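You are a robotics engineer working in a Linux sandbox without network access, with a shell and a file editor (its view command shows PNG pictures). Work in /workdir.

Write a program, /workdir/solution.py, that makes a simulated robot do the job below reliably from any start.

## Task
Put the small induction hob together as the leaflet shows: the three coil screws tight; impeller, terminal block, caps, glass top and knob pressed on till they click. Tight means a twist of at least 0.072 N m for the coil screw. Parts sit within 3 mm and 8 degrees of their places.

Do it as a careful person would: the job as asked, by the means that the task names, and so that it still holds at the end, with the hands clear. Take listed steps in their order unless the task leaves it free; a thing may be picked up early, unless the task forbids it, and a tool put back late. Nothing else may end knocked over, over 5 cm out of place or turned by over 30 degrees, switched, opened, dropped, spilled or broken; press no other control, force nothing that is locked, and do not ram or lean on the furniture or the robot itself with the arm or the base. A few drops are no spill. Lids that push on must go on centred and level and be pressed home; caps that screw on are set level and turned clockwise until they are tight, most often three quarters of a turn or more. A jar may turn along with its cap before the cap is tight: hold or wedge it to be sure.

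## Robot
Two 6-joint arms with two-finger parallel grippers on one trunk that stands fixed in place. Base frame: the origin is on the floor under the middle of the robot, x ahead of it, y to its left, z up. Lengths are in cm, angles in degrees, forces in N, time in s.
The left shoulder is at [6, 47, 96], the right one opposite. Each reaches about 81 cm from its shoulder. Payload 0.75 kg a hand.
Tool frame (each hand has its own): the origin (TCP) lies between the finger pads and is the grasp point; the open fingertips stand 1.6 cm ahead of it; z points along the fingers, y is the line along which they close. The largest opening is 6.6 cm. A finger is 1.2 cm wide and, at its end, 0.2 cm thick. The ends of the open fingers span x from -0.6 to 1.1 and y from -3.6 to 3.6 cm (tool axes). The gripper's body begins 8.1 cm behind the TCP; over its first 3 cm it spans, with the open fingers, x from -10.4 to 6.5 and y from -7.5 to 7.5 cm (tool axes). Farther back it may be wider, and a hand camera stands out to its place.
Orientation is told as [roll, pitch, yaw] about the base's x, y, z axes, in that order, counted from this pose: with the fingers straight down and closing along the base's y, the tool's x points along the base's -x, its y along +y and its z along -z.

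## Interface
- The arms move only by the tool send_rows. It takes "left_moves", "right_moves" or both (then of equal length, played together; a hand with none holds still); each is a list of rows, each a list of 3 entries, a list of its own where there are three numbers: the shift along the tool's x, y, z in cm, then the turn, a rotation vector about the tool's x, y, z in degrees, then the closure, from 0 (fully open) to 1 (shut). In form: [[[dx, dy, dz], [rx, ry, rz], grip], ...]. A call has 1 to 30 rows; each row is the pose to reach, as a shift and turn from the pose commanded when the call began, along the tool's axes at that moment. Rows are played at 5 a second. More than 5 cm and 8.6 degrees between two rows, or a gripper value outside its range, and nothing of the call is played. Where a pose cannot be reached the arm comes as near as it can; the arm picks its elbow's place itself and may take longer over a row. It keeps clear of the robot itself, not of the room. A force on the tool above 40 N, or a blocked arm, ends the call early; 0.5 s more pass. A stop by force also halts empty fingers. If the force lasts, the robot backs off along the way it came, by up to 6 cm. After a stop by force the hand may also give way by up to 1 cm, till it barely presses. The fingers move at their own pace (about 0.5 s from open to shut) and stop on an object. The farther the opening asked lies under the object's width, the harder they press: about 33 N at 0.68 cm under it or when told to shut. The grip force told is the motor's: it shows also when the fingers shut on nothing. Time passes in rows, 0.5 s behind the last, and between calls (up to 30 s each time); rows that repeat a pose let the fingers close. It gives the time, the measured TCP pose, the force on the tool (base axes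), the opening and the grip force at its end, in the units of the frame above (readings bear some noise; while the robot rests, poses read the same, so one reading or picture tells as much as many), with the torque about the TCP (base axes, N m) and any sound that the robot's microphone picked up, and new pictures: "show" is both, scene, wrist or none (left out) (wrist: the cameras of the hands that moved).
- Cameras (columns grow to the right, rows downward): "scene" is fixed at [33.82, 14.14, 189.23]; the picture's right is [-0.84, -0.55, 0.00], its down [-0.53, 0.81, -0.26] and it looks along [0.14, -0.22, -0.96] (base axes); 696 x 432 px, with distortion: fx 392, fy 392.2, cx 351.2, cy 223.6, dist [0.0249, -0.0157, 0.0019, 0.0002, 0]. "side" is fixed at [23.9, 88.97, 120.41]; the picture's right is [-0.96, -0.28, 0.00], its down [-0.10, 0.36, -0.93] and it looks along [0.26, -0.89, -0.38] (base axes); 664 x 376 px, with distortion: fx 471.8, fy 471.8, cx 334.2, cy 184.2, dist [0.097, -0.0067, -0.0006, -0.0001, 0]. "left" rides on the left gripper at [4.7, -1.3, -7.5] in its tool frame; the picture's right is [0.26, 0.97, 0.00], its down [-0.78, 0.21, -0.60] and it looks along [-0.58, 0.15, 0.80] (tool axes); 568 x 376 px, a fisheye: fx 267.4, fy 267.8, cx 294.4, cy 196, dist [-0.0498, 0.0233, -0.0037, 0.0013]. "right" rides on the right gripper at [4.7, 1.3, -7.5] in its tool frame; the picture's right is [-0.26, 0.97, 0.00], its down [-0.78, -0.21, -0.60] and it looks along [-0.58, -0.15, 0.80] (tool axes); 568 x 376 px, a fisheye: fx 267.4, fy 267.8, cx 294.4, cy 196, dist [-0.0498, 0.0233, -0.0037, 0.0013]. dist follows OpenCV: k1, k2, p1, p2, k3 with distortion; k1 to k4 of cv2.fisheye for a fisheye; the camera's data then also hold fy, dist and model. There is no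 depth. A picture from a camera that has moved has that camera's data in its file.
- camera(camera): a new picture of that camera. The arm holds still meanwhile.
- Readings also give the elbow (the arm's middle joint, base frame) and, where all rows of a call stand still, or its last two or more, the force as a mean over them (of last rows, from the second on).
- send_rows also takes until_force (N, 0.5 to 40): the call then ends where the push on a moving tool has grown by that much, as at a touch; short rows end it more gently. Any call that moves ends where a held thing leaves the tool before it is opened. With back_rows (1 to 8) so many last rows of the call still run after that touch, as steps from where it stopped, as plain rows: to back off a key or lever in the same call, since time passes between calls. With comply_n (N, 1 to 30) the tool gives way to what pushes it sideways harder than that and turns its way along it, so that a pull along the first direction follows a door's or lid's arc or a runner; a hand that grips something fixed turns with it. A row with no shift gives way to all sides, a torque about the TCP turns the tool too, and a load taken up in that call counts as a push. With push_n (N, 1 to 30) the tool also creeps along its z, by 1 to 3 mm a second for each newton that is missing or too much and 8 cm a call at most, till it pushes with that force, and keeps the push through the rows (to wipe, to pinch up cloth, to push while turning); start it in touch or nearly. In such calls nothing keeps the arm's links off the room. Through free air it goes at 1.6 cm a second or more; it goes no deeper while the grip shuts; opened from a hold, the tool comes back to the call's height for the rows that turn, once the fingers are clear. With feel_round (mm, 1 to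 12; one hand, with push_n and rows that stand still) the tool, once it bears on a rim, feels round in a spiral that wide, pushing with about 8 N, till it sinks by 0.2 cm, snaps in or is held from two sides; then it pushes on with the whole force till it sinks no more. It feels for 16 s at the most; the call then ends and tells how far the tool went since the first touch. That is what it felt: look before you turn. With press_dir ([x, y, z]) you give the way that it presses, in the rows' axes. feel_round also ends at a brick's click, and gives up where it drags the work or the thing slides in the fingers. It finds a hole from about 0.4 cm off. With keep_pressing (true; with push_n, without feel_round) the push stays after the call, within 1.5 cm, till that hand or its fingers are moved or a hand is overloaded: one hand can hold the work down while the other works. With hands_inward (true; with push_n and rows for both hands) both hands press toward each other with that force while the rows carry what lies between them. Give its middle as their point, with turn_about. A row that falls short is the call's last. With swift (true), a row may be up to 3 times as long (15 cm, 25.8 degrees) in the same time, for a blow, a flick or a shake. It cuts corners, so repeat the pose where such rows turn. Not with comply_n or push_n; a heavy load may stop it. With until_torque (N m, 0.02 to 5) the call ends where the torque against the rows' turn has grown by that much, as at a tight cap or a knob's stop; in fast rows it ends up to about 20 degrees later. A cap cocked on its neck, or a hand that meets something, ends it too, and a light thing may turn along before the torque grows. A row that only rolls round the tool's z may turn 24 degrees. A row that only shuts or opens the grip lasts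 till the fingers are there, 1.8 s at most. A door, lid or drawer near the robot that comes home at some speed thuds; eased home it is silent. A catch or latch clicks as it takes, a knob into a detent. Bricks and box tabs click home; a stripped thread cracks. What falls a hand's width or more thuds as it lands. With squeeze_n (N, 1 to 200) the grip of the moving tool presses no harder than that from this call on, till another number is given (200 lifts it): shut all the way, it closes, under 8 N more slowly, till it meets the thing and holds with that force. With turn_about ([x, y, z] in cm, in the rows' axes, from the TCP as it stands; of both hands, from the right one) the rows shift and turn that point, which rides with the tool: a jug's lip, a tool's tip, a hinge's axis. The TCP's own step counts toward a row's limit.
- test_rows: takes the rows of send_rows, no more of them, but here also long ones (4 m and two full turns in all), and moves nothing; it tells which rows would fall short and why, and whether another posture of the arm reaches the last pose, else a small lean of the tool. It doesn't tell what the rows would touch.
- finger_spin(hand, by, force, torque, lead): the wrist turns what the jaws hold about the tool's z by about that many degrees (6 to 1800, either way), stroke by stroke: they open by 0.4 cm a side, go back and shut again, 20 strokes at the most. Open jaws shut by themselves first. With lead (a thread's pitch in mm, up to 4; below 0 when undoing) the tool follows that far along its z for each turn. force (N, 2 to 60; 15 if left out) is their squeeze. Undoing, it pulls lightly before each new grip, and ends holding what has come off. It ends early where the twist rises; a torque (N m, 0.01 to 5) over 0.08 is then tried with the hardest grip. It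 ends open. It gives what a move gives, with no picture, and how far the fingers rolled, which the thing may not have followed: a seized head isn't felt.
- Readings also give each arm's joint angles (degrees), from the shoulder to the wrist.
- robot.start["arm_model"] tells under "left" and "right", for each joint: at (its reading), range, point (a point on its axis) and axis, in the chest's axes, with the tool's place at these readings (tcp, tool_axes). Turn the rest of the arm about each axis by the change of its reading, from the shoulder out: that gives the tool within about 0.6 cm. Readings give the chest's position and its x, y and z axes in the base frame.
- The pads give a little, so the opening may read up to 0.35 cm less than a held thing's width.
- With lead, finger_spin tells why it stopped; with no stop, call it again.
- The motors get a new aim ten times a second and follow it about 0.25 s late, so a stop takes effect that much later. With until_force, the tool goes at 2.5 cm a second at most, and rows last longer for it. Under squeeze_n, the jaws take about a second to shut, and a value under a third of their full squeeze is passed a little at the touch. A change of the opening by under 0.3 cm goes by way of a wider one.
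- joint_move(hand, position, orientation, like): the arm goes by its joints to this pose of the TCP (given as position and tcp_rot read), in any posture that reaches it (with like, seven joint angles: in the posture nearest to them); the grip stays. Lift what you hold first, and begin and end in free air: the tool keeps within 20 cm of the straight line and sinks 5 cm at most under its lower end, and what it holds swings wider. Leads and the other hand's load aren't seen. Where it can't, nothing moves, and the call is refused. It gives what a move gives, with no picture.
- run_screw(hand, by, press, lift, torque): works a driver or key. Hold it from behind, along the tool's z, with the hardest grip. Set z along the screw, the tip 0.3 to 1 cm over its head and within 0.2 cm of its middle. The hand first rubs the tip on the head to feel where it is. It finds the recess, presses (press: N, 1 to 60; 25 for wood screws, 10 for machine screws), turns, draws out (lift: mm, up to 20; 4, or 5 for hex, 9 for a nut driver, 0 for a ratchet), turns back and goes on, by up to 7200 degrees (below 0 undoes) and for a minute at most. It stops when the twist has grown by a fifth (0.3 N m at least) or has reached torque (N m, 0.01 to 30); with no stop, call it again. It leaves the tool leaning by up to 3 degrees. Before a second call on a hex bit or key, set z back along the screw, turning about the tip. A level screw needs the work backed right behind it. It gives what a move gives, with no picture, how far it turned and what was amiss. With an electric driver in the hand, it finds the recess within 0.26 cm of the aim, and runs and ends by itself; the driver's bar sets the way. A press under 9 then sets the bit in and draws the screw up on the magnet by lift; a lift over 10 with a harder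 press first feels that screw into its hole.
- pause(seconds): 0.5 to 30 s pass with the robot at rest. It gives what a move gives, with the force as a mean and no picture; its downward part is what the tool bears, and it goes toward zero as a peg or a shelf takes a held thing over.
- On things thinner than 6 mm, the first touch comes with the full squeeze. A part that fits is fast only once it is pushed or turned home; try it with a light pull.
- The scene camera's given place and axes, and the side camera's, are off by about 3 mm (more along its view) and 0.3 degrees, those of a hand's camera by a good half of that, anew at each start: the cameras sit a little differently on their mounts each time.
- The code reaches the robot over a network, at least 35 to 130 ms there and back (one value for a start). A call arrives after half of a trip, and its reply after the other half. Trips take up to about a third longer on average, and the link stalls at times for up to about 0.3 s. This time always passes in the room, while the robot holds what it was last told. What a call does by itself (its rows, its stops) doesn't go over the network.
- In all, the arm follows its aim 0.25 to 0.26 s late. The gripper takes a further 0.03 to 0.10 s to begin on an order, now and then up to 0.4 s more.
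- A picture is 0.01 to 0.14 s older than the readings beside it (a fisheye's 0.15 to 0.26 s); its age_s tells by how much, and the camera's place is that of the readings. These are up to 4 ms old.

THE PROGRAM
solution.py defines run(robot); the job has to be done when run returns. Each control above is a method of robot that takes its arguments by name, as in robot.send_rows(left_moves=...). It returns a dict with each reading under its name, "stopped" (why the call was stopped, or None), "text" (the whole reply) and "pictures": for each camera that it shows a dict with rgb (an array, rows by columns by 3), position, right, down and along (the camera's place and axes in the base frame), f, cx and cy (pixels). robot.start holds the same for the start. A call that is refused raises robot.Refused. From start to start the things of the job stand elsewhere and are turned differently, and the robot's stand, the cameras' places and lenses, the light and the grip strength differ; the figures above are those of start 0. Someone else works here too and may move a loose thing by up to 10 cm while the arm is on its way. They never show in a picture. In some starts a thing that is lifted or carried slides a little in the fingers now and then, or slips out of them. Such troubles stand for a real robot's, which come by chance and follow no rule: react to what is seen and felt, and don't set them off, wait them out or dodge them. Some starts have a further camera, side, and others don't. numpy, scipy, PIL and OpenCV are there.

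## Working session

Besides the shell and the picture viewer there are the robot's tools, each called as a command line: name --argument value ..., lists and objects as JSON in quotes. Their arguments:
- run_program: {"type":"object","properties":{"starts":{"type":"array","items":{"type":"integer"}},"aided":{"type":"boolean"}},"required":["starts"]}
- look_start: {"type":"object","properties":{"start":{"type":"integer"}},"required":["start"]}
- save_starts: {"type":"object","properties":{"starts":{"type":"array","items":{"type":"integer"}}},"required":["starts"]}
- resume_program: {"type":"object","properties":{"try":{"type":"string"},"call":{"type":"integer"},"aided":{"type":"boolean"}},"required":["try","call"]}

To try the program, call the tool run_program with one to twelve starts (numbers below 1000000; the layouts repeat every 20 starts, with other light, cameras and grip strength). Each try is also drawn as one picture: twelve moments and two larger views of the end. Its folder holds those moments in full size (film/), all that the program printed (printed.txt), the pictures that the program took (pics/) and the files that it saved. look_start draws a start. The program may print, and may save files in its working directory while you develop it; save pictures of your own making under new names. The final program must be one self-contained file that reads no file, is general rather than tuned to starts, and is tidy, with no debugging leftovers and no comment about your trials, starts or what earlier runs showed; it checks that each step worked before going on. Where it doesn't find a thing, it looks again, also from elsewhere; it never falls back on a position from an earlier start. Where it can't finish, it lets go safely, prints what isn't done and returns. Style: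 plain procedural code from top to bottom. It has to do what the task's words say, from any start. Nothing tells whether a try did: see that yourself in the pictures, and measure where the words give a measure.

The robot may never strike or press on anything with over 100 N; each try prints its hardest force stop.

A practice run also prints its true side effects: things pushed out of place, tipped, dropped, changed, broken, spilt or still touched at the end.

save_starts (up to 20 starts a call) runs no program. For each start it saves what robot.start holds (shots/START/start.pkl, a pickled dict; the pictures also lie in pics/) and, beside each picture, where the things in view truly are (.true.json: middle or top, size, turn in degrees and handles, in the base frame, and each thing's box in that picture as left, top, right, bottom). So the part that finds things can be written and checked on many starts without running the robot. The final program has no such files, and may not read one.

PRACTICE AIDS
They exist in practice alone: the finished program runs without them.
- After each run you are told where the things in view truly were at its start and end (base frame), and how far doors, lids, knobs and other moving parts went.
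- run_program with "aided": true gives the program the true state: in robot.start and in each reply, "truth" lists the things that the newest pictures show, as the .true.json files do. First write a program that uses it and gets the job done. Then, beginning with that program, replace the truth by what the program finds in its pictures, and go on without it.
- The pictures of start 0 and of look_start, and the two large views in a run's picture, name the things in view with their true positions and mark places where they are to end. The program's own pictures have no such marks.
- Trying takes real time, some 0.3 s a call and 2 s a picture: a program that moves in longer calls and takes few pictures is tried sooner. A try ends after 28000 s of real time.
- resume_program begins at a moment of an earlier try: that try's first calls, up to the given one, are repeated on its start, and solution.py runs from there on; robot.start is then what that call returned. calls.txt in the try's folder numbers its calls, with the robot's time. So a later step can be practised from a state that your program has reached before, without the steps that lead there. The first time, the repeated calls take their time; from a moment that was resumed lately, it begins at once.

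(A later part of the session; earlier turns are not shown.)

```bash
cd /workdir && cat src/g_slide.py src/h_fit.py
```

```text
# ----------------------------------------------------------------------------
# Getting about, and sliding the base and the glass over the board
# ----------------------------------------------------------------------------

def aloft(arm, pose):
    """The pose, raised so that the hand and what it holds are clear of everything on the board."""
    lowest = tip_of(pose)[2] if arm.held is None else min(tip_of(pose)[2], (pose @ arm.held)[2, 3] + 1)
    return shift(z=max(level() + 11.5 - lowest, 0)) @ pose


def travel(goals):
    """Take one hand or both up, across and down to their goals; a hand without a goal first gets out of the way."""
    for hand, arm in arms.items():
        if hand not in goals and norm(miss(arm, rest_pose(arm))) > 3:
            go_through({hand: [aloft(arm, aimed(arm)), rest_pose(arm)]}, 4)
    if goals:
        go_through({hand: [aloft(arms[hand], aimed(arms[hand])), aloft(arms[hand], goal), goal] for hand, goal in goals.items()})


def on_board(pose):
    return shift(*pose[:2, 3], level()) @ turn(z=yaw_of(pose))


def is_near(pose, goal, distance):
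    return norm((goal - pose)[:2, 3]) < distance and abs(wrap(yaw_of(goal) - yaw_of(pose))) < 4.3 * distance


def track(poses):
    """Closely spaced poses on the board that lead through the given ones."""
    path = [on_board(poses[0])]
    for start, goal in zip(poses, poses[1:]):
        way, angle = (goal - start)[:2, 3], wrap(yaw_of(goal) - yaw_of(start))
        count = int(round(max(norm(way) / 0.8, abs(angle) / 3)))
        path += [on_board(shift(*way * i / count) @ start @ turn(z=angle * i / count)) for i in range(1, count + 1)]


def wall_holds():
    """Tool poses in the base's frame that pinch the top of its wall."""
    holds = []
    for side in range(4):
        depth, half = (WALL.y, WALL.x) if side % 2 else (WALL.x, WALL.y)
        for along, facing, lean, cant in itertools.product(np.linspace(2.1 - half, half - 2.1, 11), (90, -90), (0, 15, 30), (0, 12, -12)):
            holds.append(turn(z=90 * side) @ shift(depth, along, WALL.top - 0.9) @ turn(y=cant) @ hand_at((0, 0, 0), facing, lean))
    return np.array(holds)


def stroke_costs(arm, holds, path, gap):
    """For each hold (rows), the worst strain from the path's start up to each of its poses (columns)."""
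    costs = strain(arm, path @ holds[:, None]) + (np.array([tilt_of(hold @ DOWN) for hold in holds])[:, None] / 25) ** 2
    usable = np.flatnonzero(costs[:, 0] < np.inf)
    costs[usable[clearance(path[0] @ holds[usable], gap, bench.things + bench.rests) < 0.1]] = np.inf
    return np.maximum.accumulate(costs, axis=1)


def plan_stroke(path):
    """Holds for both hands that take the base farthest along a path, and the number of poses that they cover."""
    holds = wall_holds()
    left, right = (stroke_costs(arm, holds, path, 1.8) for arm in arms.values())
    bodies = (holds @ (-2, 0, -10, 1))[:, :3]
    apart = cdist(tip_of(holds), tip_of(holds))
    spans = np.where((cdist(bodies, bodies) > 22) & (apart > 15), 40 / (apart + 1), np.inf)
    for end in np.flatnonzero(stands_firm(path) | (np.arange(len(path)) == len(path) - 1))[::-1]:
        pairs = left[:, end, None] + right[:, end] + spans
        if end and pairs.min() < np.inf:
            return dict(zip(arms, holds[list(np.unravel_index(pairs.argmin(), pairs.shape))])), end + 1
    raise Setback("no hold on the base")


def sliding_loads(tips, start, goal, friction):
    """Forces at one or two fingertips that slide a thing on four feet from one pose toward another."""
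    feet = polar(16, np.arange(45, 360, 90)).T @ np.eye(2, 3)
    pulls = carry(goal, feet) - carry(start, feet)
    pulls *= friction / 4 / (norm(pulls, axis=1, keepdims=True) + 1e-9)
    moment = np.cross(carry(start, feet) - tips.mean(0), pulls).sum(0) * (0, 0, 1)
    levers = tips - tips.mean(0)
    return pulls.sum(0) / len(tips) + np.cross(moment, levers) / ((levers ** 2).sum() + 1e-9)


def felt_pose(holds):
    """Where the hands have the thing that they hold."""
    poses = [arms[hand].pose @ inv(hold) for hand, hold in holds.items()]
    tips, points = tip_of(np.array([arms[hand].pose for hand in holds])), tip_of(np.array(list(holds.values())))
    yaw = bearing(tips[1] - tips[0]) - bearing(points[1] - points[0]) if len(holds) > 1 else yaw_of(poses[0])
    return shift(*tips.mean(0)) @ turn(z=yaw) @ shift(*-points.mean(0))


def take_hold(thing, holds, opening, width):
    """Look where a large thing stands and grip it; gives the holds as they came out."""
    hands = [arms[hand] for hand in holds]
    for arm in hands:
        arm.grip = closure(opening)
    travel({hand: shift(z=4) @ thing.pose @ hold for hand, hold in holds.items()})
    confirm(thing, [look(arm) for arm in hands])
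    go_through({hand: [thing.pose @ hold @ shift(z=-2.8)] for hand, hold in holds.items()})
    for arm in hands:
        learn_lead(arm)
    go_through({hand: [thing.pose @ hold @ shift(z=z) for z in (-2.6, 0)] for hand, hold in holds.items()}, 0.8)
    if max(miss(arm, aimed(arm))[2] for arm in hands) > 0.45:
        raise Setback(f"the fingers landed on the {thing.name}")
    set_gap(hands, 0)
    if max(abs(arm.gap - width) for arm in hands) > 0.3 + 0.03 * width:
        raise Setback(f"the fingers missed the {thing.name}")
    return {arm.name: inv(on_board(thing.pose)) @ arm.pose for arm in hands}


def let_go(hands, opening):
    """Stop pushing, open the fingers where they are, and lift them clear."""
    relax(hands)
    set_gap(hands, opening)
    for arm in hands:
        arm.held = None
        creep(arm, shift(z=0.8) @ aimed(arm))
    go_through({arm.name: [shift(z=2.7) @ aimed(arm)] for arm in hands}, 1.2)


def slide(thing, holds, path, friction):
    """Slide a held thing along a path, pulling the harder the more it trails."""
    hands = [arms[hand] for hand in holds]
    extra = np.zeros((len(hands), 3))
    for poses in np.array_split(path[1:], np.ceil((len(path) - 1) / 3)):
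        loads = sliding_loads(tip_of(np.array([arm.pose for arm in hands])), thing.pose, poses[-1], friction) + extra
        for arm, load in zip(hands, loads):
            arm.load = np.r_[load[:2], -2.5 * (thing is bench.base)]
        follow({hand: poses @ hold for hand, hold in holds.items()})
        thing.pose = on_board(felt_pose(holds))
        lags = -np.array([miss(arm, aimed(arm)) for arm in hands])
        note("slide", six_of(thing.pose)[[0, 1, 5]], six_of(poses[-1])[[0, 1, 5]], lags.ravel(), loads[:, :2].ravel())
        if norm(lags, axis=1).max() > 3.5:
            raise Setback(f"the {thing.name} does not slide")
        extra = np.clip(extra + 0.5 * lags, -5, 5)


def base_path(start, goal):
    """Straight to the goal or, to turn, by way of the turning place, with the feet kept on the board where there is room."""
    if abs(wrap(yaw_of(goal) - yaw_of(start))) < 8:
        return track([start, goal])
    middle = turning_place()
    path = track([start, *[shift(*middle) @ turn(z=yaw_of(pose)) for pose in (start, goal)], goal])
    inward = max((polar(0.25, angle) for angle in range(0, 360, 10)), key=lambda way: inside_board(middle + (*way, 0)))
    room = np.cumprod([room_for(BASE_PLAN, shift(*inward * i) @ path, lying_about()) > 1 for i in range(1, 10)], axis=0).sum(0)
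    room[[0, -1]] = 0
    numbers = np.arange(len(path))
    return np.array([shift(*inward * (room + abs(numbers - i)).min()) @ path[i] for i in numbers])


def move_base(station):
    """Bring the base to a station, stroke by stroke."""
    base = bench.base
    for _ in range(12):
        if is_near(base.pose, station, 0.7):
            return
        path = base_path(base.pose, station)
        holds, count = plan_stroke(path)
        slide(base, take_hold(base, holds, 1.8, 0.4), path[:count], 8.5)
        let_go(arms.values(), 1.8)
    raise Setback("the base does not get to its station")


def handle_holds(sides=(1, -1)):
    """Tool poses in the glass's frame that span a handle."""
    return np.array([hand_at((HANDLE_X, side * 13.3 + np.sign(facing) * 0.9 * np.tan(np.radians(lean)), 0.85), facing, lean)
                     for side in sides for facing in (90, -90) for lean in range(0, 40, 5)])


def move_glass(goal, tolerance):
    """Slide the glass to a place on the board by one of its handles."""
    glass, holds = bench.glass, handle_holds()
    for _ in range(5):
        if is_near(glass.pose, goal, tolerance):
            return
        path = track([glass.pose, goal])
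        costs = np.array([stroke_costs(arm, holds, path, 6.3) for arm in arms.values()])
        count = (costs < np.inf).any((0, 1)).sum()
        if count < 2:
            break
        hand, i = np.unravel_index(costs[..., count - 1].argmin(), costs.shape[:2])
        arm = list(arms.values())[hand]
        slide(glass, take_hold(glass, {arm.name: holds[i]}, 6.3, 4.95), path[:count], 2)
        let_go([arm], 6.3)
    raise Setback("the glass does not get to its place")


def put_glass_aside():
    """Slide the glass away from the base, as far as the board bears it well."""
    away = polar(1, bearing((bench.glass.pose - bench.base.pose)[:2, 3]))
    goals = np.array([shift(*away * distance) @ on_board(bench.glass.pose) for distance in np.arange(0, 12, 0.5)])
    others = [thing for thing in lying_about() if thing is not bench.glass]
    fine = (inside_board(goals[:, :3, 3]) > 7) & (room_for(GLASS[:3], goals, others) > 1)
    move_glass(goals[np.cumprod(fine[1:]).sum()], 1.2)


def confirm(thing, views, doubt=0.3):
    """Correct a thing's pose by close pictures."""
    before = thing.pose
    thing.pose = on_board(thing.pose)
    support = refit(thing, views, (doubt, doubt, 0.06, 0.12, 0.12, 4 * doubt), bench.things)
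    note("confirm", thing.name, round(support, 2), six_of(inv(on_board(before)) @ thing.pose))
    if support < 0.35:
        raise Setback(f"the {thing.name} is not where it was")


# ----------------------------------------------------------------------------
# Picking parts up and setting them in
# ----------------------------------------------------------------------------

# Where a seat may truly lie, beside the place that the pictures give.
SPOTS = 0.05 * np.array(list(itertools.product(range(-7, 8), repeat=2)))


def refit_part(part, views, spread):
    before = part.pose
    support = refit(part, views, np.multiply(spread, (1, 1, 1, 1, 1, bool(KINDS[part.name].period) + 1e-4)), bench.things)
    note("refit", part.name, round(support, 2), six_of(inv(before) @ part.pose))
    return support


def pick_up(part, way):
    """Look closely where a part is, grip it and lift it."""
    arm, grip = way.arm, way.grip
    arm.grip = closure(grip.opening)
    travel({arm.name: shift(z=3.5) @ part.pose @ way.take})
    if refit_part(part, [look(arm)], FLAT) < 0.4:
        raise Setback(f"the {part.name} is not where it was")
    goal = part.pose @ way.take
    learn_lead(arm)
    go(arm, shift(z=2) @ goal, 1.5)
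    home_in(arm, goal, (1.5, 0.9, 0.4, 0))
    note("at grasp", miss(arm, goal), arm.force)
    if miss(arm, goal)[2] > 0.3:
        raise Setback(f"the fingers landed on the {part.name}")
    set_gap([arm], 0, 6)
    note("soft", arm.gap, arm.grip_force)
    set_gap([arm], 0)
    note("closed", miss(arm, goal), arm.gap)
    if abs(arm.gap - grip.width) > 0.25:
        raise Setback(f"the fingers missed the {part.name}")
    arm.held = shift(*-(miss(arm, goal) @ goal[:3, :3]) * (1, 0, 1)) @ inv(way.take)
    go(arm, shift(z=3) @ goal, 0.7)


def see_in_hand(arm, part):
    """Correct a held part's pose, as it can shift and swing between the pads; gives the view with the part masked."""
    view, pivot = look(arm), shift(*FINGERTIP - (0, 0, 0.4))

    def arrange(numbers):
        part.pose = view.tool.pose @ pivot @ nudge(numbers) @ inv(pivot) @ arm.held

    def fit(spread):
        arrange(np.zeros(6))
        numbers = adjust([sighting(view, part, bench.things)], arrange, spread)
        return support_of([sighting(view, part, bench.things)]), numbers

    loose = KINDS[part.name].period > 0
    near = fit((0.15, 0.03, 0.08, 0.3 + loose, 1 + 3 * loose, 0.01 + 2 * loose))
    far = fit((0.5, 0.03, 0.4, 0.3 + loose, 6, 0.01 + 2 * loose))
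    support, numbers = far if far[0] > near[0] + 0.12 else near
    note("in hand", round(support, 2), numbers, "far", round(far[0] - near[0], 2), far[1])
    arrange(numbers)
    arm.held = inv(view.tool.pose) @ part.pose
    if support < 0.33:
        raise Setback(f"the {part.name} is not seen in the hand")
    return blank_out([view], [part])[0]


def press(hands, forces):
    """Press down harder and harder till there is a click."""
    clicks = link.clicks
    for force in forces:
        if link.clicks == clicks:
            for arm in hands:
                arm.load = np.array([0, 0, -force])
            follow({arm.name: [shift(z=min(miss(arm, aimed(arm))[2], 0) - 0.04) @ aimed(arm)] * 2 for arm in hands})
            note("press", force, *[tip_of(arm.pose) for arm in hands], *[arm.force for arm in hands], link.clicks - clicks)
    for arm in hands:
        arm.load = np.zeros(3)


def jiggle(arm):
    """Shake the wrist a little while the hand bears down, so that its part drops the last bit."""
    wrist, arm.load = arm.pose @ shift(z=-HAND), np.array([0, 0, -4])
    sways = [(*polar(0.3, angle), 1.5 * np.sin(np.radians(angle * 2 / 3))) for angle in range(0, 1080, 70)]
    follow({arm.name: [wrist @ turn(*sway) @ shift(z=HAND) for sway in [*sways, (0, 0, 0)]]})
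    arm.load = np.zeros(3)


def hover_over(arm, part, seat):
    """Bring a held part close over its seat, looking at both on the way; gives the tool's pose that seats it."""
    base = bench.base
    views = [see_in_hand(arm, part)]
    confirm(base, views, 0.15)
    learn_lead(arm)
    go(arm, shift(z=2.1) @ base.pose @ seat @ inv(arm.held), 1.5)
    confirm(base, [*views, see_in_hand(arm, part)], 0.15)
    mark()
    goal = base.pose @ seat @ inv(arm.held)
    note("room", clearance(goal[None], arm.gap, [base]), strain(arm, goal))
    if clearance(goal[None], arm.gap, [base])[0] < -0.2:
        raise Setback(f"the {part.name} has slid in the fingers")
    return goal


def set_in(arm, part, seat, how):
    """Lower a held part till it sits, trying next to each spot where it does not, and press it home if it is one that clicks."""
    clicks, odds = link.clicks, np.exp(-0.5 * (norm(SPOTS, axis=1) / 0.11) ** 2)
    travel({arm.name: shift(z=4) @ bench.base.pose @ seat @ inv(arm.held)})
    for _ in range(4):
        goal, heights = hover_over(arm, part, seat), (1.8, 1.4)
        for _ in range(4):
            aim = shift(*SPOTS[odds.argmax()]) @ goal
            home_in(arm, aim, heights)
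            height = lower(arm, aim)
            if height < 0.42:
                if how == "click" and link.clicks == clicks:
                    press([arm], (8, 13, 18, 23))
                if how == "set":
                    jiggle(arm)
                note("seated", miss(arm, goal))
                if how == "set" or link.clicks > clicks:
                    return
            odds *= 1 - 0.7 * np.exp(-0.5 * (norm(SPOTS - miss(arm, goal)[:2], axis=1) / 0.09) ** 2)
            heights = (height + 0.7, height + 0.35)
        go(arm, shift(z=3.5) @ goal, 1)
    raise Setback(f"the {part.name} does not go in")


def check_seated(arm, part, seat):
    """Look whether a part that has been let go sits in its place."""
    view = look(arm)
    part.pose = bench.base.pose @ seat
    confirm(bench.base, [view], 0.15)
    part.pose = bench.base.pose @ seat
    support = refit_part(part, [view], (0.1, 0.1, 0.15, 2, 2, 2))
    mark()
    error = six_of(inv(bench.base.pose @ seat) @ part.pose)
    if support < 0.35 or norm(error[:3]) > 0.3 or norm(error[3:]) > 8:
        raise Setback(f"the {part.name} does not sit right")


def set_down(arm, place):
    """Stand what the hand holds at a place."""
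    goal = place @ inv(arm.held)
    travel({arm.name: shift(z=2) @ goal})
    home_in(arm, goal, (1.6, 1.2))
    lower(arm, goal)


def fit_part(name, place, how):
    part, seat = next_of(name, bench.things), shift(*place)
    ways = ways_to_fit(part, seat, bench.base.shape, bench.things + bench.rests)
    costs = [way.cost + strain(way.arm, bench.base.pose @ seat @ way.put) for way in ways]
    if min(costs, default=np.inf) == np.inf:
        raise Setback(f"there is no way to get the {name} to its seat")
    way = ways[np.argmin(costs)]
    arm = way.arm
    note("----", name, arm.name, round(tilt_of(way.take @ DOWN)), min(costs))
    pick_up(part, way)
    source = part.pose @ way.take @ inv(way.put)
    arm.held = arm.held @ way.take @ inv(way.put)
    try:
        set_in(arm, part, seat, how)
    except Setback:
        if arm.gap > way.grip.width / 2:
            set_down(arm, source)
        part.pose = source
        raise
    let_go([arm], way.grip.opening)
    check_seated(arm, part, seat)
    build_in(part, place)


def build_in(part, place):
    """From now on the part counts as a piece of the base."""
    bench.things = [thing for thing in bench.things if thing is not part]
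    bench.base.shape = bench.base.shape + moved(part.shape, *place)
```

```bash
cd /workdir && cat src/i_screws.py src/j_glass.py src/k_run.py dev/x8.py dev/spy.py mk.sh dev/lib.py
```

```text
# ----------------------------------------------------------------------------
# The screwdriver
# ----------------------------------------------------------------------------

# The driver in the tool's frame as it is picked up: aslant, with the handle's widest place between the pads.
PICKED = shift(z=0.6) @ turn(y=138) @ turn(z=90) @ shift(z=-BELLY)

# N m: where a screw begins to bite, and where it is surely tight.
SNUG, TIGHT = 0.06, 0.14


def swung(held, angle):
    """The held driver, swung between the pads about its widest place."""
    pivot = shift(*carry(held, (0, 0, BELLY)))
    return pivot @ turn(y=angle) @ inv(pivot) @ held


def see_driver(arm):
    """Correct the driver's pose in the hand; gives the view with the driver masked."""
    view = look(arm)
    drivers = [thing_at(moved(UPRIGHT_DRIVER, 0, 0, -BELLY), view.tool.pose @ swung(arm.held, angle) @ shift(z=BELLY))
               for angle in range(-16, 17, 4)]
    supports = [refit(driver, [view], (0.05, 0.25, 0.3, 2, 1, 1)) for driver in drivers]
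    driver = drivers[np.argmax(supports)]
    arm.held = inv(view.tool.pose) @ driver.pose @ shift(z=-BELLY)
    note("driver", round(max(supports), 2), arm.held[:3, 3], carry(arm.held, (0, 0, BELLY)), arm.gap)
    mark()
    if max(supports) < 0.4:
        raise Setback("the screwdriver is not seen in the hand")
    return blank_out([view], [driver])[0]


def see_lying(arm):
    """Correct the driver's place on the board by a close picture."""
    travel({arm.name: bench.driver.pose @ hand_at((0, 0, 6), -90, -15)})
    lying = thing_at(UPRIGHT_DRIVER, bench.driver.pose @ LYING)
    support = refit(lying, [look(arm)], (0.5, 0.08, 0.5, 0.7, 4, 0.5))
    note("lying", support, six_of(inv(bench.driver.pose) @ lying.pose @ inv(LYING)))
    if support < 0.45:
        raise Setback("the screwdriver is not where it was")
    bench.driver.pose = shift(z=bench.driver.pose[2, 3] - level()) @ on_board(lying.pose @ inv(LYING))


def beside_board(pose):
    """The place on the table beyond the board's nearer end."""
    local = inv(bench.board.pose) @ pose
    local[1:3, 3] = np.sign(local[1, 3]) * (BOARD[0].hy + 7.5), BOARD[0].z0
    return bench.board.pose @ local


def take_driver(arm):
    """Pick the lying driver up by its handle, aslant."""
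    arm.grip = closure(4.8)
    see_lying(arm)
    goal = bench.driver.pose @ LYING @ inv(PICKED)
    go_through({arm.name: [shift(z=z) @ goal for z in (4.5, 3)]})
    home_in(arm, goal, (2.4, 1.6, 0.7, 0))
    set_gap([arm], 0)
    if abs(arm.gap - 3.35) > 0.3:
        raise Setback("the fingers missed the screwdriver")
    arm.held = PICKED
    go(arm, shift(z=7) @ goal, 1.5)


def straightening(held, count):
    """Holds through which the driver swings till its tip is on the wrist's axis."""
    belly = carry(held, (0, 0, BELLY))
    angle = -np.degrees(np.arcsin(belly[0] / BELLY)) - bearing((held[:3, 3] - belly)[::-2])
    return [swung(held, part) for part in np.linspace(0, angle, count)]


def straighten_driver(arm):
    """Stand the held driver on its tip and, with a loose grip, swing the hand upright over it."""
    spot = bench.driver.pose @ shift(y=-1)
    for _ in range(4):
        go(arm, shift(z=1.5) @ spot @ inv(arm.held))
        lower(arm, spot @ inv(arm.held))
        standing = shift(*working_point(arm, arm.pose)) @ turn(z=yaw_of(spot))
        holds = straightening(arm.held, 16)
        set_gap([arm], 0, 12)
        arm.load, arm.held = np.array([0, 0, -6]), holds[-1]
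        follow({arm.name: [standing @ inv(hold) for hold in holds]})
        for _ in range(2):
            note("swing", miss(arm, standing @ inv(arm.held)), arm.force)
            follow({arm.name: [shift(*-miss(arm, standing @ inv(arm.held))[:2]) @ aimed(arm)]})
        note("swing", miss(arm, standing @ inv(arm.held)), arm.force)
        relax([arm])
        set_gap([arm], 0)
        go(arm, shift(z=1.5) @ aimed(arm), 0.6)
        see_driver(arm)
        if abs(arm.held[0, 3]) < 0.4:
            return
    raise Setback("the screwdriver does not come straight")


def move_driver(arm, place):
    """Carry the lying driver to another place."""
    take_driver(arm)
    goal = place @ LYING @ inv(arm.held)
    go_through({arm.name: [shift(z=z) @ goal for z in (5, 1.5)]})
    lower(arm, goal)
    bench.driver.pose = place
    let_go([arm], 4.8)
    see_lying(arm)


def lay_driver_down(arm, place):
    """Set the upright driver's tip down at a place, and lower the handle so that it swings flat."""
    bench.driver.pose = place
    last = bench.driver.pose @ LYING @ inv(PICKED) @ shift(*carry(PICKED - arm.held, (0, 0, BELLY)))
    arc = [bench.driver.pose @ shift(0, *polar(BELLY, rise) - polar(BELLY, 10)) @ inv(bench.driver.pose) @ last for rise in np.linspace(50, 12, 14)]
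    travel({arm.name: shift(z=2) @ arc[0]})
    go(arm, arc[0], 0.5)
    follow({arm.name: arc})
    let_go([arm], 4.8)
    see_lying(arm)


def drive_screw(arm, place):
    """Run a screw down with quick strokes of the wrist till it bites, then with slow ones till it is tight."""
    head = np.add(place, (0, 0, 1.6))

    def pose_at(height):
        point = carry(bench.base.pose, head)
        axis = turn(z=bearing(point - arm.shoulder)) @ turn(y=-driving_lean(arm, point))
        return shift(z=height) @ shift(*point) @ axis @ turn(z=135) @ DOWN @ shift(*-arm.held[:3, 3])

    travel({arm.name: pose_at(2)})
    snug = tight = False
    for _ in range(16):
        confirm(bench.base, [see_driver(arm)], 0.15)
        mark()
        if norm(arm.held[:2, 3]) > 0.9 or arm.held[2, 3] < BELLY - 0.9:
            raise Setback("the screwdriver has shifted in the hand")
        if tight:
            return
        go(arm, pose_at(1.1), 1)
        home_in(arm, pose_at(0), (0.8, 0.5))
        touch = head[2] + lower(arm, pose_at(0))
        note("touch", round(touch, 2), miss(arm, pose_at(0)), arm.force)
        head[2] = np.clip(touch, head[2] - 0.25, head[2] + 0.1)
        stopped = roll(arm, 130, 4.5, until_torque=TIGHT) if snug else roll(arm, 275, until_torque=SNUG)
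        depth = working_point(arm, arm.pose)[2] - carry(bench.base.pose, place)[2]
        note("rolled", snug, stopped, arm.q[5], np.r_[miss(arm, pose_at(0))[:2], depth + 3.1], arm.force)
        tight = snug and stopped and 0.45 < depth < 1.3
        snug = stopped
        go(arm, shift(z=1.3) @ arm.pose, 0.5)
        roll(arm, -135 - arm.q[5])
    raise Setback("a screw does not get tight")


def tighten(place):
    """Take the driver, tighten one screw, and lay the driver down again."""
    arm = nearest_arm(bench.driver)
    take_driver(arm)
    try:
        straighten_driver(arm)
        drive_screw(arm, place)
    finally:
        if arm.gap > 2:
            lay_driver_down(arm, bench.driver_home)


# ----------------------------------------------------------------------------
# The glass top, which takes both hands
# ----------------------------------------------------------------------------

GLASS_SEAT = shift(z=4.2)
KNOB_HOLE = (STRIP_X, SHAFT_Y, 2.55)

# Both hands lean in from outside, for only so do they reach the far handle.
CARRYING = {hand: hand_at((HANDLE_X, side * 12.7, 1.15), -side * 90, 40) for hand, side in (("left", 1), ("right", -1))}


def carrying_strain(poses):
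    return sum(strain(arms[hand], poses @ hold) for hand, hold in CARRYING.items())


def plan_closing():
    """Where the base and the glass have to stand for both hands to carry the one onto the other."""
    others = [thing for thing in lying_about() if thing is not bench.glass]
    stations = on_board(bench.home) @ pose_grid(np.arange(-8, 3, 0.5), np.arange(-10, 3, 0.5), range(-10, 11, 2))
    stations = stations[stands_firm(stations) & (room_for(BASE_PLAN, stations, others) > 0.6)]
    station = stations[(carrying_strain(stations @ GLASS_SEAT) + 0.6 * stations[:, 1, 3]).argmin()]
    base = thing_at([block(0, 0, 15.4, 13, 0, 5.3), drum(*KNOB_HOLE[:2], 1.5, 0, 8)], station)
    places = station @ pose_grid(range(-16, 0), range(26, 36), range(-50, 1, 5))
    places = places[(inside_board(places[:, :3, 3]) > 7) & (room_for(GLASS[:3], places, [base, *others]) > 0.6)]
    places = places[carrying_strain(places) < np.inf]
    for hold in CARRYING.values():
        places = places[clearance(places @ hold, 6.3, [base, *others]) > 0.1]
    if not len(places):
        raise Setback("there is no room to take the glass up")
    return station, places[carrying_strain(places).argmin()]


def bear(holds, pose, step):
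    go_through({hand: [pose @ hold] for hand, hold in holds.items()}, step)
    return carry(felt_pose(holds) - pose, KNOB_HOLE)


def steady(holds, pose):
    """Bring the carried glass to a pose and correct till the readings agree at the hole for the knob."""
    for attempt in range(12):
        error = bear(holds, pose, 0.5)
        note("steady", error, *[miss(arm, aimed(arm)) for arm in arms.values()], *[arm.force for arm in arms.values()])
        if norm(error * (1, 1, 0.4)) < 0.05 * (1 + attempt / 8):
            break
        for arm in arms.values():
            learn_lead(arm)


def see_over_base(holds):
    """The holds, corrected by how both cameras see the carried glass over the base."""
    base, glass, felt = bench.base, bench.glass, felt_pose(holds)
    views = [look(arm) for arm in arms.values()]
    cameras = [view.pose for view in views]

    def arrange(numbers):
        glass.pose = felt @ nudge(numbers[:6])
        for view, camera, error in zip(views, cameras, numbers[6:].reshape(2, 6)):
            view.pose = camera @ nudge(error)

    arrange(np.zeros(18))
    sightings = [sighting(view, thing, (base, glass)) for view in views for thing in (base, glass)]
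    numbers = adjust(sightings, arrange, [0.2] * 3 + [0.6] * 3 + [0.12, 0.12, 0.12, 0.3, 0.3, 0.3] * 2)
    note("over base", *[round(support_of([entry]), 2) for entry in sightings], numbers)
    mark()
    if support_of(sightings) < 0.35:
        raise Setback("the glass top is not seen over the base")
    return {hand: inv(glass.pose) @ arm.pose for hand, arm in arms.items()}


def fit_glass():
    base, glass, hands = bench.base, bench.glass, list(arms.values())
    station, place = plan_closing()
    move_base(station)
    move_glass(place, 0.7)
    for arm in hands:
        arm.grip = closure(6.3)
    travel({hand: shift(z=4) @ base.pose @ GLASS_SEAT @ hold for hand, hold in CARRYING.items()})
    confirm(base, [look(arm) for arm in hands])
    mark()
    keep("before")
    holds = take_hold(glass, CARRYING, 6.3, 4.95)
    start, seat = on_board(glass.pose), on_board(base.pose) @ GLASS_SEAT
    [look(arm) for arm in hands]
    look()
    for arm in hands:
        arm.load = np.array([0, 0, 3.0])
    bear(holds, shift(z=10) @ start, 1)
    follow({hand: shift(z=10) @ track([start, seat]) @ hold for hand, hold in holds.items()})
    for height in (4, 2.3):
        steady(holds, shift(z=height) @ seat)
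        holds = see_over_base(holds)
    steady(holds, shift(z=2.1) @ seat)
    bench.holds = holds
    keep("hover")
    for height in np.arange(1.8, -0.5, -0.3):
        error = bear(holds, shift(z=height) @ seat, 0.3)
        note("down", round(height, 1), error, *[miss(arm, aimed(arm)) for arm in arms.values()], *[arm.force for arm in arms.values()])
        if error[2] > 0.3:
            break
    see_over_base(holds)
    look()
    if height < 0.4:
        press(hands, (5, 10, 14, 18, 22))
    let_go(hands, 6.3)
    [look(arm) for arm in hands]


# ----------------------------------------------------------------------------
# The whole job
# ----------------------------------------------------------------------------

def do_step(number):
    """Bring the base to where one of the steps inside it can be done, and do that step."""
    name, place, how = STEPS[number]
    if number not in bench.stations:
        bench.stations = dict(enumerate(plan_stations(STEPS[number:]), number))
        note("stations", *[six_of(station)[[0, 1, 5]].round() for station in bench.stations.values()])
    move_base(bench.stations[number])
    if how == "drive":
        tighten(place)
    else:
        fit_part(name, place, how)


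def lay_driver_aside():
    move_driver(nearest_arm(bench.driver), beside_board(bench.driver_home))


def put_driver_back():
    move_driver(nearest_arm(bench.driver), bench.driver_home)


def withdraw():
    """Open the fingers and take both hands clear of everything."""
    for arm in arms.values():
        let_go([arm], arm.gap + 0.9)
    if bench.board:
        travel({})


def take_stock():
    """After a setback: find out anew where everything on the board is."""
    if bench.things:
        locate_surely([thing for thing in bench.things if thing.pose[2, 3] > level() - 0.6], look_over())
        square_up()
        bench.stations = {}


def persevere(task, action, *arguments):
    """Try an action several times; gives whether it came off."""
    for attempt in range(4):
        try:
            if attempt:
                withdraw()
                take_stock()
            action(*arguments)
            return True
        except (Setback, link.robot.Refused) as setback:
            print(f"Could not {task}: {setback}.")
            note("SETBACK", setback)
    return False


def list_tasks():
    return [
        ("find the parts", survey),
        ("slide the glass top aside", put_glass_aside),
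        *[("tighten a screw" if how == "drive" else f"fit the {name}", do_step, number) for number, (name, _, how) in enumerate(STEPS)],
        ("lay the screwdriver aside", lay_driver_aside),
        ("fit the glass top", fit_glass),
        ("fit the knob", fit_part, "knob", (STRIP_X, SHAFT_Y, 6.9), "click"),
        ("put the screwdriver back", put_driver_back),
        ("take the hands clear", withdraw),
    ]


def run(robot):
    connect(robot)
    tasks = list_tasks()
    while tasks and persevere(*tasks[0]):
        tasks.pop(0)
    if tasks:
        persevere(*tasks.pop())
    print("Not done: " + ", ".join(task[0] for task in tasks) + "." if tasks else "The hob is put together.")
RESUME=['/workdir/runs/048_start%d/state_t18.pkl'%s for s in (15,20,22,23,24,25)];FIRST=18;LAST=24
def main():
    skip=False
    for i,t in enumerate(list_tasks()):
        if FIRST<=i<=LAST and not (skip and i<=20):
            try: t[1](*t[2:])
            except Setback as e:
                print(i,'SETBACK',e);note('SETBACK',e);withdraw();skip=True
            keep(f't{i+1}')
import pickle,time
np.set_printoptions(suppress=True,linewidth=200,precision=2)
LOG=[];TAG=['']
def stash(rgb,c):
    f=open('rgb.bin','ab');o=f.tell();b=cv2.imencode('.png',np.asarray(rgb,np.uint8),[cv2.IMWRITE_PNG_COMPRESSION,1])[1].tobytes();f.write(b);f.close();return (os.path.abspath('rgb.bin'),o,len(b))
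class Spy:
    def __init__(s,r): s.r=r;s.start=r.start;s.Refused=r.Refused;s.last=r.start;s.note('start',{},r.start)
    def note(s,n,kw,r):
        if 'time' in r: s.last=r
        d={k:v for k,v in {**s.last,**r}.items() if k!='pictures'};d['pictures']={c:{**p,'rgb':stash(p['rgb'],c)} for c,p in (r.get('pictures') or {}).items()};d['tag']=TAG[0];d['call']=n;d['kw']={k:v for k,v in kw.items() if 'moves' not in k}
        d['aim']={h:a.aim.copy() for h,a in arms.items() if hasattr(a,'aim')};d['cmd']={h:a.command for h,a in arms.items()};LOG.append(d)
        x=' | '.join(l for l in r['text'].split('\n') if not any(l.startswith(k) for k in ('time','left_','right_','chest','left joints allow','right joints allow')))
        if x and n not in('camera','start'): note('>>',x[:300])
        return r
    def __getattr__(s,n): return lambda **kw:s.note(n,kw,getattr(s.r,n)(**kw))
def say(a,t=''): print(len(LOG)-1,t,'t',link.time,'tip',carry(a.pose,FINGERTIP),'miss',miss(a,aimed(a)),'F',a.force,'gap',a.gap,a.grip_force)
import os,traceback,sys,types
_m=sys.modules['kit']=types.ModuleType('kit');_m.Solid=Solid;Solid.__module__='kit'
def keep(name):
    n=len(LOG)-1+BASECALL[0];pickle.dump((n,arms,vars(bench)),open(f'state_{name}.pkl','wb'));note('STATE',name,time.strftime('%H:%M:%S'),'cpu',round(time.process_time()))
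BASECALL=[0]
def recall(path):
    _recall(path)
    for a in arms.values(): vars(a).setdefault("held",None)
    for t in bench.things:
        if t is not bench.base: t.shape=KINDS[t.name].shape
def _recall(path):
    n,a,b=pickle.load(open(path,'rb'));arms.update(a);vars(bench).update(b);BASECALL[0]=n
_look=look;VIEWS=[]
def look(arm=None):
    v=_look(arm);VIEWS.append(dict(i=len(LOG)-1,t=link.time,hand=arm and arm.name,errors={h:a.errors for h,a in arms.items()},mounts={h:a.mount for h,a in arms.items()},board=bench.board and bench.board.pose,things=[(t.name,t.pose) for t in bench.things],solids=bench.base and list(bench.base.shape)));return v
def note(*words): print(round(link.time), f"c{len(LOG)-1+BASECALL[0]} v{len(VIEWS) - 1}", *[' '.join(str(round(w,2) if isinstance(w,float) else w).split()) for w in words], file=open("notes.txt", "a"))
def mark(): VIEWS[-1]['after']=[(t.name,t.pose) for t in bench.things];VIEWS[-1]['held']={h:a.held for h,a in arms.items()}
def which(robot):
    if isinstance(RESUME,str): return RESUME
    def off(p):
        a=pickle.load(open(p,'rb'))[1];return sum(norm(forward(x,x.q)[:3,3]-robot.start[h+'_position']) for h,x in a.items())
    return min(RESUME,key=off)
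def run(robot):
    spy=Spy(robot);link.robot=spy
    try:
        if RESUME: recall(which(robot));take_readings(robot.start)
        else: connect(spy)
        main()
    except Setback as e: print('SETBACK',e);note(traceback.format_exc())
    finally: pickle.dump(LOG,open('log.pkl','wb'));pickle.dump(VIEWS,open('views.pkl','wb'))
#!/bin/bash
# mk.sh [harness] : builds solution.py
cd /workdir; cat $(ls src/*.py | sed 's/b_/b1_/' | sort | sed 's/b1_/b_/') ${1:+dev/spy.py dev/$1.py} > solution.py; python -m py_compile solution.py && wc -l solution.py
# loads the program's sources for offline work
import sys,glob,pickle,time
sys.path.insert(0,'/workdir/dev')
from plot import save,plot
for _f in sorted(glob.glob('/workdir/src/*.py'),key=lambda f:f.replace('b_','b1')): exec(compile(open(_f).read(),_f,'exec'))
np.set_printoptions(suppress=True,linewidth=200,precision=2)
def bgr(v,gain=1.4): return (255*(np.asarray(v.lens['rgb'])[...,::-1]/255)**(1/gain)).astype(np.uint8)
def overlay(v,ss,scale=2,mask=True):
    im=cv2.resize(bgr(v),None,fx=scale,fy=scale,interpolation=cv2.INTER_CUBIC)
    if mask: cv2.drawContours(im,[c*scale for c in cv2.findContours(v.free.astype(np.uint8),cv2.RETR_LIST,1)[0]],-1,(255,255,0),1)
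    for s in ss:
        if len(s[2]):
            sup=edge_offsets(*s,1.2)[2]
            for u,k in zip(project(v,carry(s[1].pose,s[2][:,:3])),sup): cv2.circle(im,tuple(((u+.5)*scale-.5).round().astype(int)),1,(0,255,0) if k>.4 else (255,0,255),-1)
    return im[::-1,::-1].copy() if v.arm else im
def load(run):
    L=pickle.load(open(glob.glob(f'/workdir/runs/{run}')[0]+'/log.pkl','rb'))
    connect(SimpleNamespace(start=L[0]));return L
def view_at(L,i):
    d=L[i];take_readings(d);c=list(d['pictures'])[0];p=d['pictures'][c]
    if isinstance(p['rgb'],tuple): p={**p,'rgb':cv2.imdecode(np.fromfile(p['rgb'][0],np.uint8,p['rgb'][2],offset=p['rgb'][1]),1)}
    return view_of(p,arms.get(c))
TRUE=[('board',BOARD,55.77,-1.5,0),('base',BASE,59,-1.5,0),('glass',GLASS,59.2,27.5,0),('coil',COIL,64.3,-25.5,1),('module',MODULE,49.8,-23.5,1),('strip',STRIP,39.8,-1.5,1),('fan',FAN_FRAME,69.8,-41.5,0),('impeller',IMPELLER,60.3,-41.5,0),('terminal',TERMINAL,46.8,-34,0),('baffle',BAFFLE,46.8,-41.5,0),('holder',HOLDER,52.8,-43.5,0),('sensor',SENSOR,40.8,-32.5,.1),('knob',KNOB,40.8,-39,0)]+[('spring',SPRING,52.8,y,0) for y in(-34.5,-39)]+[('screw',SCREW,40.8,y,0) for y in(-17.5,-21.5,-25.5)]+[('cap',CAP,39.8,y,0) for y in(15,19.4,23.8,28.2)]
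def true_things(): return [SimpleNamespace(name=n,shape=s,pose=shift(x,y,75.2+z)) for n,s,x,y,z in TRUE]
def sub(f,a,b):
    f='/workdir/src/'+f if '/' not in f else f
    s=open(f).read();assert a in s,(f,a);open(f,'w').write(s.replace(a,b))
def found(st='18'):
    L=load('016_start'+st);E,T=pickle.load(open(f'/workdir/dev/data/found{st}.pkl','rb'))
    D=shift(59,-1.5,75.2)@inv(T[1][1])
    bench.things=[thing_at(KINDS[n].shape,shift(*(D@p)[:3,3]),n) for n,p in T];bench.glass,bench.base=bench.things[:2];bench.home=bench.base.pose
    bench.board=thing_at(BOARD,shift(55.77,-1.5,75.2));bench.rests=[thing_at(KINDS[t.name].rest,t.pose) for t in bench.things if KINDS[t.name].rest]
import types
_m=sys.modules['kit']=types.ModuleType('kit');_m.Solid=Solid;Solid.__module__='kit'
def state(run,name):
    load('016_start1');n,a,b=pickle.load(open(folder(run)+f'/state_{name}.pkl','rb'));arms.update(a);vars(bench).update(b);return n
def folder(run): return sorted(glob.glob('/workdir/runs/'+run.replace(':','_start')+'*'))[0]
def between(f,a,b,new):
    f='/workdir/src/'+f;s=open(f).read();i=s.index(a);j=s.index(b,i) if b else len(s);open(f,'w').write(s[:i]+new+s[j:])
```

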